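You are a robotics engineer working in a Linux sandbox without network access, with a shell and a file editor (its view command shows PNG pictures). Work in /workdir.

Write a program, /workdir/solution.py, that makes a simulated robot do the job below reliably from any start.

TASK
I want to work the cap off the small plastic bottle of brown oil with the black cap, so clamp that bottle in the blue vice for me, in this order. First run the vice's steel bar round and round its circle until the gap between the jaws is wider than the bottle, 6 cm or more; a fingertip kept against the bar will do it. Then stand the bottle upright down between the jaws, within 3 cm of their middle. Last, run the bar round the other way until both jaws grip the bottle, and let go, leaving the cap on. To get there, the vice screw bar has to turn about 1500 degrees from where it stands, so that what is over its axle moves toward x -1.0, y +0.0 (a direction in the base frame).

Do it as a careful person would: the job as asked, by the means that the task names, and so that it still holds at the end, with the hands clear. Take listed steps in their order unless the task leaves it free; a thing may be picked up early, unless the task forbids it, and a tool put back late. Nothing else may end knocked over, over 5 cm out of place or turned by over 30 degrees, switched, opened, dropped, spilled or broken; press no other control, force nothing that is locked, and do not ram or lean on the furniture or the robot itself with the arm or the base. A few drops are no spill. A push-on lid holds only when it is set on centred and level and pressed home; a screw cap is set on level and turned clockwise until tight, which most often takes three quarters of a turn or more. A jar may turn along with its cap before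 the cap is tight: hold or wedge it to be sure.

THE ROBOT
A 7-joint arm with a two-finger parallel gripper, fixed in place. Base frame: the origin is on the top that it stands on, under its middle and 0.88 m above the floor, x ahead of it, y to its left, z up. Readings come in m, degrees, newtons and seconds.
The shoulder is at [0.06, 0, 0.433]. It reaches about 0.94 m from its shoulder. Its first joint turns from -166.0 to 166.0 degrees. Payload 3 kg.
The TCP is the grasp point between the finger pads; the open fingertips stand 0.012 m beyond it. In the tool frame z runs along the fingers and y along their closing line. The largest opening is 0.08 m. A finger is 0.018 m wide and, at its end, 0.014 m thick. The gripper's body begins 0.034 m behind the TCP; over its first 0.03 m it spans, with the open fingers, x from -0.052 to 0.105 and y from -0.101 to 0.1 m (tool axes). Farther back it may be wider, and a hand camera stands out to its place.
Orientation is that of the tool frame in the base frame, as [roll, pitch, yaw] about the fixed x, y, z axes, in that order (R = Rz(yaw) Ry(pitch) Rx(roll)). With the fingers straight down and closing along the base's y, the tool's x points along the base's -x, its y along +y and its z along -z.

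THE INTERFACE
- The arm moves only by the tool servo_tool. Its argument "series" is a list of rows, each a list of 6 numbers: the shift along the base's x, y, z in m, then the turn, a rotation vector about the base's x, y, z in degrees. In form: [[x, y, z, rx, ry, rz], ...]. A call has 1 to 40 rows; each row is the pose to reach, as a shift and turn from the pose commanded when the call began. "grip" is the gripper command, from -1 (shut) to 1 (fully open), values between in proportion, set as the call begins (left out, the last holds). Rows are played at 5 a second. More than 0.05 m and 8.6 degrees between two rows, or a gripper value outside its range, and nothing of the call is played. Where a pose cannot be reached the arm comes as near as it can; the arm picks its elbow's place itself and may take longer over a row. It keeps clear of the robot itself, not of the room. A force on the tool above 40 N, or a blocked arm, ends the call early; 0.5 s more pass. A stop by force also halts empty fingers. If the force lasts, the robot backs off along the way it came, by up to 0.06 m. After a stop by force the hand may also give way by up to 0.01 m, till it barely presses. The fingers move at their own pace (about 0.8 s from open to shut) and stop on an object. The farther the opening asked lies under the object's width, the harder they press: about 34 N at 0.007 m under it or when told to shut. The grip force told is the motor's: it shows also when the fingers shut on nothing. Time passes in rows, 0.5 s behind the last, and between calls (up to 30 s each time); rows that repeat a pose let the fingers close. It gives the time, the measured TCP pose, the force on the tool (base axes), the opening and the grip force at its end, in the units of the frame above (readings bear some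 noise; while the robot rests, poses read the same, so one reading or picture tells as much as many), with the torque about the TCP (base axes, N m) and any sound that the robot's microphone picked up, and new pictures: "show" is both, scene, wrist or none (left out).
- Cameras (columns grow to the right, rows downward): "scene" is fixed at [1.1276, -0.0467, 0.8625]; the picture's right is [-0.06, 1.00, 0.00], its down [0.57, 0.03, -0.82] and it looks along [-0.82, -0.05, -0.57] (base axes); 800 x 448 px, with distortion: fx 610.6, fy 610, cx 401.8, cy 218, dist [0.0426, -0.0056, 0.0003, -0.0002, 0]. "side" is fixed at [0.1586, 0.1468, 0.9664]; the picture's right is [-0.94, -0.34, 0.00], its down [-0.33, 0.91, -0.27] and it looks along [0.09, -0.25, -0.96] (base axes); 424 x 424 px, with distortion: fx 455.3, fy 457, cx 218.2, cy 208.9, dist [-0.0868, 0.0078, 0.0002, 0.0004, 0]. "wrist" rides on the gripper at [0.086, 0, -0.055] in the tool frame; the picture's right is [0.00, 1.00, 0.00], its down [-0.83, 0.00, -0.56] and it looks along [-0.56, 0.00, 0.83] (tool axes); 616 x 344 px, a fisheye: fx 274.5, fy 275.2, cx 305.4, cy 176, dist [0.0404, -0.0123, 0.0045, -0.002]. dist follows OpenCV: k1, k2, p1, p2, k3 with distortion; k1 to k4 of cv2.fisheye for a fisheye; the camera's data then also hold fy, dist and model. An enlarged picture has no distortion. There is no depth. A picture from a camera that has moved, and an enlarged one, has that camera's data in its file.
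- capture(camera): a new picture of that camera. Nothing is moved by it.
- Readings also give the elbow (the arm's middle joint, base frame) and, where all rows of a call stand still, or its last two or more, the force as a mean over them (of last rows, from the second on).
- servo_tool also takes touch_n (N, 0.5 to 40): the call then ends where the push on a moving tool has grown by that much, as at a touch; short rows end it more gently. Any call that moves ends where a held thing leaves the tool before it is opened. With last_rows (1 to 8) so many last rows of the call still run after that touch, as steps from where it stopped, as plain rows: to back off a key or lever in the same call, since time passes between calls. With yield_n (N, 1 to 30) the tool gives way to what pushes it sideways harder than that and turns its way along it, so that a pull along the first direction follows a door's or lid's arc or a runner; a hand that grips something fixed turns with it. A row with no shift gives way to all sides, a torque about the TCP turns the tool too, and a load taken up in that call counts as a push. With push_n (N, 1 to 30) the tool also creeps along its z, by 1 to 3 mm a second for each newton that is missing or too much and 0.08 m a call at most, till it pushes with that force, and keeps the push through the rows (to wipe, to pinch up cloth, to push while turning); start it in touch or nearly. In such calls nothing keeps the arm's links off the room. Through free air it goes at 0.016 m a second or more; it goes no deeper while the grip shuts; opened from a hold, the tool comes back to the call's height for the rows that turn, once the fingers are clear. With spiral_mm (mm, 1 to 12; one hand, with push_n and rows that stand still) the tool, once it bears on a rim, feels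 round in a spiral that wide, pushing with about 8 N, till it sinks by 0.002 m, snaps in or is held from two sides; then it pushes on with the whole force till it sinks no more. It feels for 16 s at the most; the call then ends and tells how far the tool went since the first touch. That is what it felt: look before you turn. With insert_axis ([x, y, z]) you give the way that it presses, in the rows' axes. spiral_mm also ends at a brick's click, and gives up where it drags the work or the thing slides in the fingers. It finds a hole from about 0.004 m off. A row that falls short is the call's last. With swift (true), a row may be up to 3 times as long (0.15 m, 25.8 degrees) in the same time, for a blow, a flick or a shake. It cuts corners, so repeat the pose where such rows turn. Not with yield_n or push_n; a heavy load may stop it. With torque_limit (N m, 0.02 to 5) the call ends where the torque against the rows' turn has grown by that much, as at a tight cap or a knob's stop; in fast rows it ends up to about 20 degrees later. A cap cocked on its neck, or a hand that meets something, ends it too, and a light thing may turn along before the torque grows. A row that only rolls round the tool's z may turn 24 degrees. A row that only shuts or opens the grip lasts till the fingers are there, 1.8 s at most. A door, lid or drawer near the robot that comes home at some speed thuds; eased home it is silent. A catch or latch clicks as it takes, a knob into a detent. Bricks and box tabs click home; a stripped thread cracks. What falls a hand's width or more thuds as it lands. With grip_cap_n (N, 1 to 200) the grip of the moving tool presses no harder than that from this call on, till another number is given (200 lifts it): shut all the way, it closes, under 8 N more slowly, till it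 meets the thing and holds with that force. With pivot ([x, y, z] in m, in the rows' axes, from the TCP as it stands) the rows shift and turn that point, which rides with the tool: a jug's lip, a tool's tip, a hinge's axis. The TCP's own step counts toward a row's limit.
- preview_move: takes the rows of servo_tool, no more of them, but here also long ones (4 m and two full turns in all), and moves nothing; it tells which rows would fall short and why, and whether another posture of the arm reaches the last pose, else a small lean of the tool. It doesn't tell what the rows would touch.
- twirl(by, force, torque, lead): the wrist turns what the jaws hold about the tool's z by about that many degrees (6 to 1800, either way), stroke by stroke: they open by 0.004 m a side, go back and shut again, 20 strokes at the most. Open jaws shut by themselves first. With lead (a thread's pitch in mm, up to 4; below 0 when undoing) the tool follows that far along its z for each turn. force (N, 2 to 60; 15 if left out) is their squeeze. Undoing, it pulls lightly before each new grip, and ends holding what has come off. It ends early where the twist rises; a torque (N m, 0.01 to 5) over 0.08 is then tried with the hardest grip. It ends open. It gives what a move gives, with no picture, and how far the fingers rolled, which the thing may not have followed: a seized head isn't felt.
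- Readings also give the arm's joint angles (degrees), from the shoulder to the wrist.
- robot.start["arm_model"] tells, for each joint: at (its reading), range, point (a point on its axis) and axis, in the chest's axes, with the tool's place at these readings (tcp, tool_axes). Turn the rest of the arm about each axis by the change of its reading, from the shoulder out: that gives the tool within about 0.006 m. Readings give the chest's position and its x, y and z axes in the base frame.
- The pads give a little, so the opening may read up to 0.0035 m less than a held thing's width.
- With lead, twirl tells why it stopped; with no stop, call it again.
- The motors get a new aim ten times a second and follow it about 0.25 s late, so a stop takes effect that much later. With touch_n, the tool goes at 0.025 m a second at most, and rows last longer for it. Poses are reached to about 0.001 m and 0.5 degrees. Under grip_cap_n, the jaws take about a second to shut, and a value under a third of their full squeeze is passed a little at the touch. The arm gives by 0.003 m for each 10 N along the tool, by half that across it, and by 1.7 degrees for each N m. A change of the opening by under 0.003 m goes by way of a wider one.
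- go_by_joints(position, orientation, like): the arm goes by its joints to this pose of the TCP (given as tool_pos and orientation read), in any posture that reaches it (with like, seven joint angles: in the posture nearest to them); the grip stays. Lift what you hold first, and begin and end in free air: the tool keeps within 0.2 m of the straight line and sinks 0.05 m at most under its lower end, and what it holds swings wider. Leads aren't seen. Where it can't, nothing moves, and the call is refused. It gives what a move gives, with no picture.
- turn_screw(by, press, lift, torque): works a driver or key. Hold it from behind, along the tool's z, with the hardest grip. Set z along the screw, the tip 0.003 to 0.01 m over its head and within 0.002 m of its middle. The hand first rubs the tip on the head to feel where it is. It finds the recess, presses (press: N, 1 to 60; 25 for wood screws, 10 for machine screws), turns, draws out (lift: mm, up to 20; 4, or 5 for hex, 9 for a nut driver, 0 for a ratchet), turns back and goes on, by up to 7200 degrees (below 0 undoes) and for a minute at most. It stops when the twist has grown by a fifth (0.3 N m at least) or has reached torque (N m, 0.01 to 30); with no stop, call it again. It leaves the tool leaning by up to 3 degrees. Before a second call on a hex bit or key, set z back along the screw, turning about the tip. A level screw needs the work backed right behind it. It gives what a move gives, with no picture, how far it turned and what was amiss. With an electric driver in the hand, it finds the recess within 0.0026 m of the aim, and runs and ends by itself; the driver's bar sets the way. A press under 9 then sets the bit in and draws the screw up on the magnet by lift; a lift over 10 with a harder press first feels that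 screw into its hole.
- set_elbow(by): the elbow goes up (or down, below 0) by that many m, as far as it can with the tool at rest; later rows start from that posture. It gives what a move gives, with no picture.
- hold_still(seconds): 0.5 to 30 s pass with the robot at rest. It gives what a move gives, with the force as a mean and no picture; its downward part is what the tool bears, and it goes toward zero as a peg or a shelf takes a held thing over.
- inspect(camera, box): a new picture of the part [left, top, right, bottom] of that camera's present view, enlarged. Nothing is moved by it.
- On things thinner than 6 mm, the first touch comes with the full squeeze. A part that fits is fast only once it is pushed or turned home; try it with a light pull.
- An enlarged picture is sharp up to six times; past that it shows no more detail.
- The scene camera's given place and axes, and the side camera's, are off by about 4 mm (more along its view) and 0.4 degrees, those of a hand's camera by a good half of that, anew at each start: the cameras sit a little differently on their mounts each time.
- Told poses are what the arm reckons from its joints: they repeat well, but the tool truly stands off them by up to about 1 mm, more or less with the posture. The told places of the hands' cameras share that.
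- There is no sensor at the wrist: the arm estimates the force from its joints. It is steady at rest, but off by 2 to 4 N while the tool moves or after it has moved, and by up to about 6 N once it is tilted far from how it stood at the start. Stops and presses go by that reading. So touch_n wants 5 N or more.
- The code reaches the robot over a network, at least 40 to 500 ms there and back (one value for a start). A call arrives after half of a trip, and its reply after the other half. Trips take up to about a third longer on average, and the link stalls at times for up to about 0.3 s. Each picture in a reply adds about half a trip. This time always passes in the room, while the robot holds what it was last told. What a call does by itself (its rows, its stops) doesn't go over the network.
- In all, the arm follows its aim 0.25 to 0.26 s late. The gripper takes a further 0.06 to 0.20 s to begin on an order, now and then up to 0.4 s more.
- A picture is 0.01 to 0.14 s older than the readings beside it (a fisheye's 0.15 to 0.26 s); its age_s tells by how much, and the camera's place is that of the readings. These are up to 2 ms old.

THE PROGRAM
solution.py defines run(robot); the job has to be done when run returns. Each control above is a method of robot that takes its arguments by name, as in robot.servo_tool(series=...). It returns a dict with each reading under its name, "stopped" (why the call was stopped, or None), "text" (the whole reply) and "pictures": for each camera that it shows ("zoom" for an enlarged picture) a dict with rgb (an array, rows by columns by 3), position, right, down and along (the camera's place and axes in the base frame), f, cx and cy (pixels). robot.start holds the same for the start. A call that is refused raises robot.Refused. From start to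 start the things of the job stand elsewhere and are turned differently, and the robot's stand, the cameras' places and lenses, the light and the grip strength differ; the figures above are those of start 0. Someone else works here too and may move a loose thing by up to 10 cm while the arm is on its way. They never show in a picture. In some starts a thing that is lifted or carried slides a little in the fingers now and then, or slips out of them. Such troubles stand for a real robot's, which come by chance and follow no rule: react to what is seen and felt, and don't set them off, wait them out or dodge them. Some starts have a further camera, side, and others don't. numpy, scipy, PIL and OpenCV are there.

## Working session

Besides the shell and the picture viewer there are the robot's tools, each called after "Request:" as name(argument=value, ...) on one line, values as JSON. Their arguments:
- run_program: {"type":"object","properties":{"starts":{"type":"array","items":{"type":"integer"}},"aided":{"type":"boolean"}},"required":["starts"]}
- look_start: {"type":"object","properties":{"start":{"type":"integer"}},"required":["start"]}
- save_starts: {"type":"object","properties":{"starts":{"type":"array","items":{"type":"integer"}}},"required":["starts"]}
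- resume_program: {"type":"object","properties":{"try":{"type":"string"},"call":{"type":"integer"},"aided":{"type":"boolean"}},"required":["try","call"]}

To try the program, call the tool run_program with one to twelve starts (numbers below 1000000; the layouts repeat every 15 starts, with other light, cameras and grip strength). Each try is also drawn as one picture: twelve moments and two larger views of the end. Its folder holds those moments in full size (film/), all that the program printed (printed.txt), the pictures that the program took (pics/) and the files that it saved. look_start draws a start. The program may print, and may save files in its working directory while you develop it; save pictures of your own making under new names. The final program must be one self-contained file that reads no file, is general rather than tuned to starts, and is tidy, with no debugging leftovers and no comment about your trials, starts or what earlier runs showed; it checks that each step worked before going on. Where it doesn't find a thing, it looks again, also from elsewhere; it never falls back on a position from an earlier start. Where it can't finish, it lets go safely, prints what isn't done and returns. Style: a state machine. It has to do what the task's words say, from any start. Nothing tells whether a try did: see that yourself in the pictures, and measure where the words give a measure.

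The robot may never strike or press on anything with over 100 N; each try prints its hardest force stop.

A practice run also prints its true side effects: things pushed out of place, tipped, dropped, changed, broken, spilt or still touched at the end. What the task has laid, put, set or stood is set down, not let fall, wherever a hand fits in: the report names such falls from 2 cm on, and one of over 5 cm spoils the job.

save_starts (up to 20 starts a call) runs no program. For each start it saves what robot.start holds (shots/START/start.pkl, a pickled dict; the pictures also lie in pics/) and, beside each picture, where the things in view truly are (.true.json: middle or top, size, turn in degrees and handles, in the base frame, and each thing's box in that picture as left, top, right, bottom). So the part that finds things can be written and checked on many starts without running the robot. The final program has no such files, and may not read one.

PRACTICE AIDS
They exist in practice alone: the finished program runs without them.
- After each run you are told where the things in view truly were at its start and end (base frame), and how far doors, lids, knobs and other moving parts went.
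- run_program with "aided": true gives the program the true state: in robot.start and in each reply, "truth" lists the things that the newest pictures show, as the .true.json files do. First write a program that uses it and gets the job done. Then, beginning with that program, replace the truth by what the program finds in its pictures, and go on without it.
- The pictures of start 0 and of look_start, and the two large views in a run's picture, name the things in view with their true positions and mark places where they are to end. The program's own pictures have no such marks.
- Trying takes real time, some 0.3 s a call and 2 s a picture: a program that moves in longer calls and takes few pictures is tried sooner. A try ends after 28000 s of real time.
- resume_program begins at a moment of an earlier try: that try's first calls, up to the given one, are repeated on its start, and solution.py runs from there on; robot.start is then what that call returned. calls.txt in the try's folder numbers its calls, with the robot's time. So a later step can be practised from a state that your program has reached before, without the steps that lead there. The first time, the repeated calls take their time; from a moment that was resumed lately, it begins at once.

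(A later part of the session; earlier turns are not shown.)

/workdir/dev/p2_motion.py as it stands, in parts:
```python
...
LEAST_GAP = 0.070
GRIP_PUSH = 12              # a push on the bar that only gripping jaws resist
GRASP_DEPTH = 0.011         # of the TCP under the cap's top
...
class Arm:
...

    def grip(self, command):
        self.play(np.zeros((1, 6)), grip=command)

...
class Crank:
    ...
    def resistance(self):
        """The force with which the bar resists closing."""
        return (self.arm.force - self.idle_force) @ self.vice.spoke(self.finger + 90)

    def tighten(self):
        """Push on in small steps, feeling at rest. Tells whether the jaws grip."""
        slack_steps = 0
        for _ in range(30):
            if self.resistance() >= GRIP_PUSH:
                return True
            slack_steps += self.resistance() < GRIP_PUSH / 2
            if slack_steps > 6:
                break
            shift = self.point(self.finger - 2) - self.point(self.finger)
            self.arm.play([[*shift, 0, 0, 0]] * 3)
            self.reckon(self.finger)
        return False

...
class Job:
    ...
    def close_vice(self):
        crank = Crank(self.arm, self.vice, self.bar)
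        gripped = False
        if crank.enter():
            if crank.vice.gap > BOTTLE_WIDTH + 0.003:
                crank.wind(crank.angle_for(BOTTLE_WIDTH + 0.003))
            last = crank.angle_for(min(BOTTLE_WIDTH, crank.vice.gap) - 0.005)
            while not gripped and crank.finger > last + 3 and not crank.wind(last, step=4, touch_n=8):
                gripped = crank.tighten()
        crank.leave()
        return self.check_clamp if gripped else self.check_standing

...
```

View /workdir/start0/pics/000_scene.png

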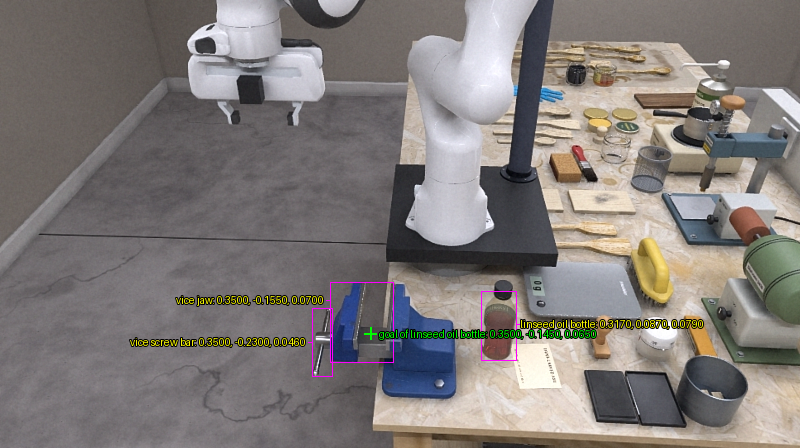

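```bash
cd /workdir && ls runs/006_start3 runs/006_start3/pics runs/006_start3/film && cat runs/006_start3/log.txt | cut -c1-260 && cat shots/0/pics/*scene*.true.json | head -c 3500
```

```text
runs/006_start3:
calls.txt
film
film.png
log.txt
pics
printed.txt
solution.py

runs/006_start3/film:
00_0s.png
01_18s.png
02_29s.png
03_45s.png
04_63s.png
05_78s.png
06_90s.png
07_109s.png
08_134s.png
09_158s.png
10_178s.png
11_204s.png

runs/006_start3/pics:
000_scene.json
000_scene.png
000_side.json
000_side.png
000_wrist.json
000_wrist.png
003_wrist.json
003_wrist.png
007_wrist.json
007_wrist.png
034_wrist.json
034_wrist.png
037_wrist.json
037_wrist.png
039_scene.json
039_scene.png
042_wrist.json
042_wrist.png
045_wrist.json
045_wrist.png
048_wrist.json
048_wrist.png
051_wrist.json
051_wrist.png
052_wrist.json
052_wrist.png
063_wrist.json
063_wrist.png
128_wrist.json
128_wrist.png
== find_vice
    guess_vices -> [array([ 0.42  , -0.06  ,  0.0625]), array([ 0.3   , -0.22  ,  0.0625])] 
  1 go_by  t1.9 [0.4608, -0.0599, 0.3698] F[0.1, -0.6, -0.3] M[0.04, -0.07, -0.18] w0.08 g0.1 q[-6, 1, 0, 125, -4, 88, -5] 
  2 servo  t3.2 [0.4599, -0.0605, 0.3697] F[-2.5, 0.2, 0.2] M[0.04, -0.4, 0.03] w0.08 g0.1 q[-7, 1, 0, 125, -4, 88, -6] 
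  3 capture wrist [('ew bar', [0.4, -0.23, 0.046], 2700.0), ('bottle', [0.38, 0.038, 0.079], 0), ('lid', [0.38, 0.038, 0.154], 0)]
    measure_vice -> Vice(origin=array([ 0.4015, -0.1121,  0.    ]), yaw=-89.96200809376425, gap=0.04916666666666665) (np.float64(0.142), 0.89)
== check_gap
  4 go_by  t5.4 [0.4422, -0.1371, 0.3097] F[-1.4, -0.3, 0.4] M[0.15, -0.09, 0.02] w0.08 g0.1 q[-11, 6, -5, 129, -8, 79, -12] 
  5 servo  t6.7 [0.4418, -0.1366, 0.3102] F[-2.4, -1.2, 1.1] M[0.2, -0.32, -0.17] w0.08 g0.1 q[-11, 5, -5, 130, -9, 78, -11] 
  6 capture wrist [('ew bar', [0.4, -0.23, 0.046], 2700.0), ('bottle', [0.38, 0.038, 0.079], 0), ('lid', [0.38, 0.038, 0.154], 0)]
    measure_vice -> Vice(origin=array([ 0.4018, -0.1116,  0.    ]), yaw=-89.94008817010076, gap=0.04861759172154277) (np.float64(0.1417), 0.78)
    measure_bar -> 178.0 (np.float32(0.65), np.float32(0.03))
== open_vice
  7 go_by  t10.1 [0.4016, -0.3337, 0.3099] F[-1.3, -1.5, 0.7] M[0.32, 0.01, 0.1] w0.08 g0.0 q[-63, 22, 9, 110, 24, 92, 27] 
  8 servo  t11.4 [0.4028, -0.333, 0.31] F[-1.2, -1.6, 0.7] M[0.14, -0.03, 0.13] w0.08 g0.0 q[-63, 22, 9, 110, 24, 92, 27] 
  9 servo {'grip': -1} t13.7 [0.4011, -0.313, 0.1596] F[0.3, -2.8, 1.8] M[0.21, -0.28, 0.36] w0.0 g23.8 q[-67, 62, 10, 84, 30, 116, 24] 
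  10 servo  t15.5 [0.4021, -0.2681, 0.1036] F[-1.2, -1.9, 2.5] M[0.21, -0.12, 0.2] w0.0 g23.8 q[-66, 66, 11, 88, 30, 108, 22] 
  11 servo {'touch_n': 10} t18.0 [0.4022, -0.2335, 0.1028] F[1.7, -2.5, 1.5] M[0.24, -0.41, 0.51] w0.0 g23.8 q[-65, 63, 12, 96, 31, 104, 20] 
  12 servo  t23.5 [0.4307, -0.2372, 0.0962] F[0.9, -3.2, 2.5] M[0.12, -0.09, 0.22] w0.0 g24.5 q[-64, 66, 13, 90, 31, 104, 23] 
  13 servo  t28.9 [0.4511, -0.2429, 0.074] F[-0.3, -1.2, 1.6] M[0.19, -0.04, 0.11] w0.0 g24.1 q[-63, 72, 15, 82, 31, 105, 25] 
  14 servo  t34.4 [0.4589, -0.2482, 0.0452] F[1.0, -0.8, 1.5] M[0.02, -0.3, 0.21] w0.0 g23.5 q[-63, 78, 15, 75, 30, 106, 26] 
  15 servo  t39.9 [0.451, -0.2536, 0.0171] F[-1.1, -0.7, 1.4] M[0.1, -0.19, 0.07] w0.0 g23.9 q[-63, 84, 15, 69, 29, 107, 26] 
  16 servo  t45.4 [0.4295, -0.2603, -0.0036] F[0.2, -1.6, 1.2] M[0.03, -0.18, 0.34] w0.0 g23.8 q[-64, 86, 14, 67, 27, 108, 24] 
  17 servo  t46.6 [0.4351, -0.2598, -0.0005] F[-0.5, -2.4, 2.0] M[-0.06, -0.26, 0.09] w0.0 g24.5 q[-64, 86, 14, 67, 28, 108, 25] 
  18 servo  t49.5 [0.3444, -0.2598, 0.0445] F[-1.0, -2.4, 3.1] M[0.11, -0.2, 0.13] w0.0 g23.5 q[-70, 71, 10, 90, 24, 104, 17] 
  19 servo  t51.0 [0.3445, -0.2947, 0.0446] F[1.2, -0.5, 0.9] M[0.29, -0.02, 0.42] w0.0 g23.0 q[-71, 74, 10, 81, 23, 109, 18] 
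  20 servo  t52.9 [0.3446, -0.3395, 0.1604] F[-0.4, -1.7, 1.4] M[0.18, -0.29, 0.1] w0.0 g24.2 q[-74, 62, 11, 84, 24, 118, 22] 
  21 servo {'grip': 1} t55.1 [0.4021, -0.3598, 0.3092] F[-1.5, 0.7, 1.4] M[-0.06, -0.12, 0.18] w0.0795 g0.0 q[-66, 25, 10, 105, 22, 94, 28] 
== check_gap
  22 go_by  t57.9 [0.4423, -0.1353, 0.31] F[-2.4, 0.9, 1.3] M[-0.07, -0.39, 0.0] w0.0795 g0.1 q[-9, 5, -6, 129, -8, 79, -12] 
  23 servo  t59.2 [0.4428, -0.1364, 0.3102] F[-1.5, 0.9, 0.9] M[-0.04, -0.22, -0.11] w0.0795 g0.1 q[-10, 5, -6, 129, -8, 79, -12] 
  24 capture wrist [('ew bar', [0.4, -0.257, 0.046], 4287.4), ('bottle', [0.38, 0.038, 0.079], 0), ('lid', [0.38, 0.038, 0.154], 0)]
    measure_vice -> Vice(origin=array([ 0.402 , -0.1119,  0.    ]), yaw=-90.0162336136105, gap=0.07533443085606774) (np.float64(0.1417), 0.88)
    measure_bar -> 150.0 (np.float32(0.79), np.float32(0.02))
== find_bottle
  25 go_by  t61.3 [0.4424, -0.1123, 0.3603] F[0.1, -0.3, 0.9] M[0.0, -0.28, -0.13] w0.0795 g0.1 q[-8, 0, -5, 128, -7, 86, -10] 
  26 servo  t62.6 [0.4433, -0.1112, 0.3598] F[-1.8, -0.1, 1.8] M[0.13, -0.31, -0.07] w0.0795 g0.1 q[-8, 0, -5, 128, -7, 86, -10] 
  27 capture wrist [('ew bar', [0.4, -0.257, 0.046], 4287.4), ('bottle', [0.38, 0.038, 0.079], 0), ('lid', [0.38, 0.038, 0.154], 0)]
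  28 capture scene [('ew bar', [0.4, -0.257, 0.046], 4287.4), ('bottle', [0.38, 0.038, 0.079], 0), ('lid', [0.38, 0.038, 0.154], 0)]
    guess_caps -> [array([0.3825, 0.0375, 0.162 ]), array([ 0.195, -0.025,  0.162]), array([0.19  , 0.0525, 0.162 ])] 
  29 servo  t66.3 [0.422, 0.0374, 0.3099] F[-1.2, -0.4, 1.7] M[0.12, -0.27, -0.12] w0.0795 g0.0 q[1, 0, 4, 136, 3, 78, 3] 
  30 servo  t68.0 [0.4232, 0.0372, 0.2117] F[-1.1, -0.5, 1.1] M[0.09, -0.21, -0.03] w0.0795 g0.1 q[-4, 12, 9, 139, 1, 63, 4] 
  31 capture wrist [('ew bar', [0.4, -0.257, 0.046], 4287.4), ('bottle', [0.38, 0.038, 0.079], 0), ('lid', [0.38, 0.038, 0.154], 0)]
    measure_cap -> [0.3825 0.0368 0.1626] (np.float64(1.0), 1.0)
== grasp_bottle
  32 servo {'touch_n': 8} t72.7 [0.3824, 0.0374, 0.1513] F[0.1, -0.2, 1.7] M[0.19, -0.16, -0.02] w0.0795 g0.1 q[-4, 17, 8, 145, 0, 52, 4] 
  33 capture wrist [('ew bar', [0.4, -0.257, 0.046], 4287.4), ('bottle', [0.38, 0.038, 0.079], 0), ('lid', [0.38, 0.038, 0.154], 0)]
    measure_cap -> [0.383  0.0369 0.1618] (np.float64(1.0), 1.0)
  34 servo {'grip': -1} t75.0 [0.3824, 0.0373, 0.1513] F[-0.2, 0.1, 2.0] M[0.13, -0.22, -0.09] w0.0296 g31.8 q[-4, 17, 8, 145, 0, 52, 4] 
== carry_bottle
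  35 servo  t77.6 [0.3828, 0.0374, 0.301] F[0.2, -0.2, -1.7] M[-0.03, -0.08, -0.19] w0.0296 g32.3 q[-4, -6, 9, 144, 4, 76, 3] 
  36 capture wrist [('ew bar', [0.4, -0.257, 0.046], 4287.4), ('bottle', [0.38, 0.038, 0.229], 0), ('lid', [0.38, 0.038, 0.304], 0)]
    measure_cap -> [0.3832 0.0364 0.3122] (np.float64(0.97), 1.0)
  37 servo  t81.3 [0.4017, -0.1506, 0.3016] F[-0.7, 0.8, -1.2] M[0.0, -0.04, -0.13] w0.0296 g32.1 q[-15, 1, -3, 137, -11, 75, -13] 
  38 capture wrist [('ew bar', [0.4, -0.257, 0.046], 4287.4), ('bottle', [0.399, -0.15, 0.229], 0), ('lid', [0.399, -0.15, 0.304], 0)]
    measure_cap -> [ 0.4023 -0.1516  0.3118] (np.float64(0.98), 1.0)
== stand_bottle
  39 capture wrist [('ew bar', [0.4, -0.257, 0.046], 4287.4), ('bottle', [0.399, -0.15, 0.229], 0), ('lid', [0.399, -0.15, 0.304], 0)]
    measure_cap -> [ 0.4023 -0.1515  0.3117] (np.float64(0.93), 1.0)
  40 servo  t83.9 [0.4016, -0.1476, 0.3011] F[0.5, -1.1, -0.7] M[0.11, 0.01, -0.23] w0.0296 g31.9 q[-15, 1, -3, 137, -11, 75, -13] 
  41 servo {'touch_n': 6} t89.6 [0.4015, -0.1492, 0.2129] F[-1.8, -0.7, 1.3] M[0.0, -0.26, 0.04] w0.0296 g31.6 q[-15, 12, -4, 138, -11, 63, -12] ['stopped in row 24: the force on the tool changed by as much as was asked; the commanded pose now lies on the r']
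  42 servo {'grip': 1} t91.4 [0.4014, -0.1492, 0.2128] F[-1.4, -1.1, 0.4] M[0.08, -0.11, 0.03] w0.08 g0.1 q[-15, 12, -4, 138, -11, 63, -12] 
  43 servo  t93.3 [0.4405, -0.1492, 0.2712] F[-0.8, -1.4, 0.2] M[0.16, -0.23, -0.21] w0.08 g0.0 q[-14, 10, -3, 130, -9, 73, -12] 
== check_standing
  44 servo  t94.8 [0.44, -0.149, 0.3098] F[-2.0, 0.4, 0.9] M[0.12, -0.27, -0.24] w0.08 g0.1 q[-14, 6, -3, 129, -9, 78, -13] 
  45 go_by  t96.1 [0.4426, -0.1496, 0.3102] F[-2.6, -0.6, 1.2] M[0.07, -0.28, -0.17] w0.08 g0.1 q[-14, 6, -3, 128, -9, 79, -13] 
  46 servo  t97.4 [0.4425, -0.1494, 0.3101] F[-1.7, -0.5, 1.6] M[0.06, -0.21, -0.15] w0.08 g0.1 q[-14, 6, -3, 129, -10, 78, -12] 
  47 capture wrist [('ew bar', [0.4, -0.257, 0.046], 4287.4), ('bottle', [0.399, -0.148, 0.141], 0), ('lid', [0.399, -0.148, 0.216], 0)]
    measure_vice -> Vice(origin=array([ 0.4013, -0.1115,  0.    ]), yaw=-89.76590443448103, gap=0.07533223992502347) (np.float64(0.1423), 0.84)
    measure_bar -> 150.0 (np.float32(0.71), np.float32(0.02))
    measure_cap -> [ 0.4011 -0.1496  0.2238] (np.float64(1.0), 1.0)
== close_vice
  48 go_by  t100.7 [0.4022, -0.3603, 0.3101] F[0.3, 0.4, 1.1] M[0.16, 0.16, 0.12] w0.08 g0.1 q[-58, 25, 1, 104, 24, 95, 25] 
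  49 servo  t102.0 [0.4024, -0.36, 0.3102] F[-0.2, 0.4, 2.3] M[0.0, 0.07, 0.25] w0.08 g0.2 q[-57, 25, 1, 104, 24, 95, 25] 
  50 servo {'grip': -1} t104.2 [0.4021, -0.3391, 0.1596] F[-0.6, -2.4, 2.1] M[0.16, -0.18, 0.27] w0.0 g25.2 q[-64, 66, 5, 76, 33, 122, 24] 
  51 servo  t105.9 [0.4022, -0.2949, 0.1031] F[-1.0, -0.8, 1.7] M[0.17, -0.13, 0.14] w0.0 g24.6 q[-62, 68, 5, 81, 33, 114, 20] 
  52 servo {'touch_n': 10} t108.5 [0.4018, -0.2603, 0.1027] F[0.0, -0.8, 1.9] M[0.07, -0.26, 0.21] w0.0 g24.8 q[-60, 65, 5, 89, 34, 110, 18] 
  53 servo  t114.0 [0.3734, -0.2556, 0.0958] F[-0.6, -2.4, 1.4] M[0.06, -0.07, 0.16] w0.0 g25.4 q[-61, 63, 4, 93, 32, 108, 15] 
  54 servo  t119.5 [0.3528, -0.2513, 0.074] F[-1.7, -1.5, 2.5] M[0.14, -0.2, -0.02] w0.0 g25.3 q[-60, 65, 2, 94, 32, 107, 12] 
  55 servo  t125.0 [0.3445, -0.2457, 0.046] F[0.1, -0.9, 1.7] M[0.23, -0.04, 0.19] w0.0 g24.7 q[-59, 69, 0, 92, 32, 106, 10] 
  56 servo  t127.4 [0.4065, -0.243, 0.1039] F[-1.8, -1.0, 3.8] M[0.05, -0.2, 0.11] w0.0 g24.9 q[-58, 63, 4, 92, 36, 108, 17] 
  57 servo {'touch_n': 8} t134.4 [0.453, -0.2406, 0.0188] F[-0.5, -1.0, 2.2] M[0.16, -0.15, 0.23] w0.0 g24.6 q[-55, 81, 6, 72, 38, 109, 21] ['stopped in row 30: the force on the tool changed by as much as was asked; the commanded pose now lies on the r']
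  58 servo  t135.9 [0.4518, -0.2413, 0.0176] F[-0.6, -1.7, 4.3] M[0.21, -0.14, 0.22] w0.0 g25.2 q[-55, 81, 6, 72, 37, 109, 21] 
  59 servo  t137.4 [0.4515, -0.2413, 0.0171] F[0.2, -0.7, 7.8] M[0.11, -0.03, 0.31] w0.0 g25.1 q[-55, 81, 6, 71, 37, 109, 21] 
  60 servo  t138.9 [0.4508, -0.2416, 0.0162] F[1.3, 1.3, 9.9] M[0.11, -0.08, 0.25] w0.0 g25.1 q[-55, 81, 6, 71, 37, 109, 21] 
  61 servo  t140.4 [0.4502, -0.2416, 0.0149] F[1.9, 0.2, 10.7] M[0.25, -0.08, 0.37] w0.0 g25.0 q[-55, 82, 6, 71, 37, 109, 21] 
  62 servo  t141.9 [0.4492, -0.2415, 0.014] F[1.4, -1.6, 11.7] M[0.11, -0.04, 0.3] w0.0 g24.7 q[-55, 82, 6, 71, 37, 109, 21] 
  63 servo  t143.4 [0.4483, -0.2415, 0.0121] F[4.1, -0.5, 10.4] M[0.18, 0.05, 0.4] w0.0 g24.9 q[-56, 82, 6, 71, 37, 109, 21] 
  64 servo  t144.9 [0.4471, -0.2417, 0.0109] F[3.2, -0.5, 13.3] M[0.17, -0.05, 0.47] w0.0 g25.2 q[-56, 82, 6, 71, 37, 109, 21] 
  65 servo  t146.4 [0.4459, -0.2416, 0.0093] F[3.0, -0.4, 13.3] M[0.15, -0.1, 0.52] w0.0 g25.4 q[-56, 82, 6, 71, 37, 109, 20] 
  66 servo  t147.9 [0.4449, -0.2415, 0.0076] F[1.1, 0.3, 13.2] M[0.24, 0.07, 0.34] w0.0 g25.0 q[-56, 82, 5, 71, 37, 109, 20] 
  67 servo  t149.4 [0.4435, -0.2415, 0.0061] F[2.1, -1.3, 12.0] M[0.23, 0.04, 0.33] w0.0 g25.0 q[-56, 83, 5, 71, 37, 109, 20] 
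  68 servo  t150.9 [0.4419, -0.2415, 0.004] F[2.0, -1.3, 10.9] M[0.26, -0.07, 0.37] w0.0 g25.3 q[-56, 83, 5, 70, 37, 109, 20] 
  69 servo  t152.4 [0.4405, -0.2415, 0.0025] F[2.3, -0.9, 9.6] M[0.13, -0.12, 0.29] w0.0 g25.5 q[-56, 83, 5, 70, 37, 109, 20] 
  70 servo  t153.9 [0.4385, -0.2415, 0.0007] F[3.0, -0.5, 7.7] M[0.12, -0.16, 0.48] w0.0 g25.4 q[-56, 83, 5, 70, 37, 109, 20] 
  71 servo  t155.5 [0.4363, -0.2416, -0.0012] F[3.2, -1.4, 5.8] M[0.24, -0.2, 0.5] w0.0 g24.3 q[-56, 83, 5, 70, 36, 109, 20] 
  72 servo  t156.9 [0.435, -0.2415, -0.0022] F[1.5, -0.6, 6.4] M[0.13, -0.08, 0.35] w0.0 g25.3 q[-56, 83, 5, 71, 36, 109, 19] 
  73 servo  t158.4 [0.4333, -0.2418, -0.0038] F[1.9, -1.8, 4.2] M[0.34, -0.22, 0.46] w0.0 g25.2 q[-56, 84, 5, 70, 36, 109, 19] 
  74 servo  t159.9 [0.4311, -0.2417, -0.0052] F[2.1, -1.7, 3.5] M[0.33, -0.08, 0.31] w0.0 g24.6 q[-56, 84, 5, 71, 36, 109, 19] 
  75 servo {'touch_n': 8} t162.0 [0.4152, -0.241, -0.0095] F[-0.4, -1.8, 1.2] M[0.3, -0.24, 0.28] w0.0 g24.5 q[-57, 83, 4, 73, 35, 108, 17] ['stopped in row 6: the force on the tool changed by as much as was asked; the commanded pose now lies on the ro']
  76 servo  t163.5 [0.4145, -0.2406, -0.0104] F[1.3, -2.6, 1.6] M[0.22, -0.21, 0.27] w0.0 g24.8 q[-57, 83, 4, 73, 35, 108, 17] 
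  77 servo  t164.9 [0.4134, -0.2408, -0.0104] F[3.2, -1.7, 4.4] M[0.22, 0.04, 0.18] w0.0 g24.5 q[-57, 83, 4, 73, 35, 108, 17] 
  78 servo  t166.5 [0.4112, -0.2409, -0.0104] F[4.9, -2.1, 5.1] M[0.19, 0.02, 0.47] w0.0 g25.1 q[-57, 83, 4, 74, 35, 108, 17] 
  79 servo  t168.0 [0.409, -0.2407, -0.0106] F[4.5, -2.2, 5.2] M[0.16, -0.18, 0.34] w0.0 g24.7 q[-57, 83, 4, 74, 35, 108, 16] 
  80 servo  t169.5 [0.4069, -0.2405, -0.0107] F[3.8, -2.2, 4.8] M[0.12, -0.14, 0.27] w0.0 g25.4 q[-57, 82, 4, 74, 35, 108, 16] 
  81 servo  t171.0 [0.405, -0.2403, -0.0111] F[3.6, -2.2, 5.2] M[0.19, -0.23, 0.3] w0.0 g24.9 q[-57, 82, 4, 75, 35, 107, 16] 
  82 servo {'touch_n': 8} t173.5 [0.3825, -0.2407, -0.0081] F[0.5, -2.1, 3.1] M[0.04, -0.08, 0.51] w0.0 g24.7 q[-58, 80, 2, 79, 34, 106, 14] ['stopped in row 8: the force on the tool changed by as much as was asked; the commanded pose now lies on the ro']
  83 servo  t174.9 [0.3803, -0.2403, -0.0088] F[1.7, -1.2, 3.0] M[-0.01, -0.16, 0.31] w0.0 g25.0 q[-58, 80, 2, 79, 34, 106, 13] 
  84 servo  t176.4 [0.3794, -0.2405, -0.0078] F[2.4, 1.0, 2.2] M[0.13, -0.1, 0.26] w0.0 g24.8 q[-58, 80, 2, 80, 34, 106, 13] 
  85 servo  t177.9 [0.3775, -0.2404, -0.0067] F[2.4, -1.3, 3.5] M[0.09, -0.15, 0.16] w0.0 g24.7 q[-58, 80, 2, 80, 34, 106, 13] 
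  86 servo  t179.4 [0.3758, -0.2405, -0.0059] F[2.6, -1.6, 2.6] M[0.2, -0.09, 0.07] w0.0 g25.0 q[-58, 79, 2, 80, 34, 106, 13] 
  87 servo  t180.9 [0.374, -0.2408, -0.0053] F[2.5, -0.4, 1.1] M[0.35, -0.12, 0.25] w0.0 g25.1 q[-58, 79, 2, 81, 34, 106, 13] 
  88 servo  t182.3 [0.3724, -0.2409, -0.0043] F[2.5, -0.7, 1.3] M[0.39, 0.03, 0.24] w0.0 g25.4 q[-58, 79, 2, 81, 33, 106, 12] 
  89 servo {'touch_n': 8} t184.5 [0.3595, -0.2398, 0.0079] F[-0.3, -1.3, 4.1] M[-0.11, -0.13, 0.06] w0.0 g24.5 q[-58, 76, 1, 85, 33, 106, 11] ['stopped in row 6: the force on the tool changed by as much as was asked; the commanded pose now lies on the ro']
  90 servo  t186.0 [0.3585, -0.24, 0.0083] F[3.2, -3.3, 0.6] M[0.11, -0.17, 0.21] w0.0 g24.9 q[-59, 76, 1, 86, 33, 106, 11] 
  91 servo  t187.4 [0.3581, -0.2399, 0.0091] F[6.4, -1.9, -2.2] M[0.13, -0.23, 0.36] w0.0 g24.7 q[-59, 76, 1, 86, 33, 105, 11] 
  92 servo  t188.9 [0.3575, -0.2398, 0.0104] F[9.4, -3.1, -2.6] M[0.13, -0.27, 0.31] w0.0 g24.9 q[-59, 75, 1, 86, 33, 105, 11] 
  93 servo  t190.4 [0.3569, -0.24, 0.0118] F[9.0, -1.5, -6.3] M[0.22, -0.19, 0.25] w0.0 g25.1 q[-59, 75, 1, 86, 33, 105, 10] 
  94 servo  t193.4 [0.453, -0.24, 0.0287] F[-1.5, -1.4, 2.9] M[-0.03, -0.18, -0.01] w0.0 g24.7 q[-55, 79, 6, 74, 38, 109, 21] 
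  95 servo  t194.8 [0.4531, -0.2747, 0.0297] F[-0.6, -0.6, 2.1] M[0.2, 0.0, 0.19] w0.0 g25.3 q[-57, 83, 5, 64, 37, 114, 24] 
  96 servo  t196.8 [0.4535, -0.3193, 0.1597] F[0.7, -0.9, 1.4] M[0.14, -0.26, 0.28] w0.0 g24.9 q[-60, 68, 5, 72, 38, 121, 28] 
  97 servo {'grip': 1} t199.1 [0.4018, -0.3402, 0.3096] F[-0.2, -0.4, 0.7] M[0.1, 0.07, 0.24] w0.0795 g0.1 q[-52, 23, -4, 108, 26, 94, 24] 
== check_clamp
  98 go_by  t201.4 [0.4424, -0.1494, 0.3094] F[-1.3, -0.2, 1.1] M[0.06, -0.46, -0.03] w0.0795 g0.1 q[-10, 6, -7, 129, -9, 78, -13] 
  99 servo  t202.8 [0.4421, -0.1487, 0.3104] F[-1.8, -1.6, 1.0] M[0.2, -0.37, -0.21] w0.0795 g0.0 q[-10, 6, -7, 128, -9, 79, -13] 
  100 capture wrist [('ew bar', [0.4, -0.237, 0.046], 3081.9), ('bottle', [0.399, -0.138, 0.141], 0), ('lid', [0.399, -0.138, 0.216], 0)]
    measure_vice -> Vice(origin=array([ 0.4021, -0.1119,  0.    ]), yaw=-90.02431006140782, gap=0.054962841015992456) (np.float64(0.1417), 0.77)
    measure_bar -> 20.0 (np.float32(0.63), np.float32(0.03))
    measure_cap -> [ 0.401  -0.1394  0.2237] (np.float64(1.0), 1.0)
{"time_s": 0.0, "things": [{"name": "vice screw bar", "centre": [0.35, -0.23, 0.046], "handles": [[0.35, -0.232, 0.046]], "moves": "turns", "axis": [0.0, -1.0, 0.0], "pivot": [0.35, -0.214, 0.046], "now": 2700.0, "shut_open": [0.0, 200.0], "box": [312, 308, 332, 376]}, {"name": "linseed oil bottle", "centre": [0.317, 0.087, 0.079], "size": [0.056, 0.056, 0.158], "yaw": -82.0, "tilt": 0, "foot_top_z": [0.0, 0.158], "box": [481, 291, 516, 360]}, {"name": "vice jaw", "centre": [0.35, -0.155, 0.07], "moves": "slides", "axis": [0.0, -1.0, 0.0], "now": 0.045, "shut_open": [0.0, 0.08], "box": [330, 282, 393, 362]}]}
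```

```bash
cd /workdir && python - <<'E'
s=open('dev/p2_motion.py').read()
s=s.replace("GRIP_PUSH = 12 ","GRIP_PUSH = 15 ")
s=s.replace('''        for _ in range(30):
            if self.resistance() >= GRIP_PUSH:
                return True
            slack_steps += self.resistance() < GRIP_PUSH / 2
            if slack_steps > 6:
''','''        for _ in range(40):
            if self.resistance() >= GRIP_PUSH:
                self.arm.wait(4)
                if self.resistance() >= 0.85 * GRIP_PUSH:
                    return True
            slack_steps += self.resistance() < 0.45 * GRIP_PUSH
            if slack_steps > 5:
''')
s=s.replace('''    def grip(self, command):''','''    def wait(self, seconds):
        self.reading = self.robot.hold_still(seconds=seconds)

    def grip(self, command):''')
s=s.replace("step=4, touch_n=8)","step=4, touch_n=10)")
open('dev/p2_motion.py','w').write(s)
E
cat dev/p1_vision.py dev/p2_motion.py dev/p9_debug.py > solution.py
```

```text
(no output)
```

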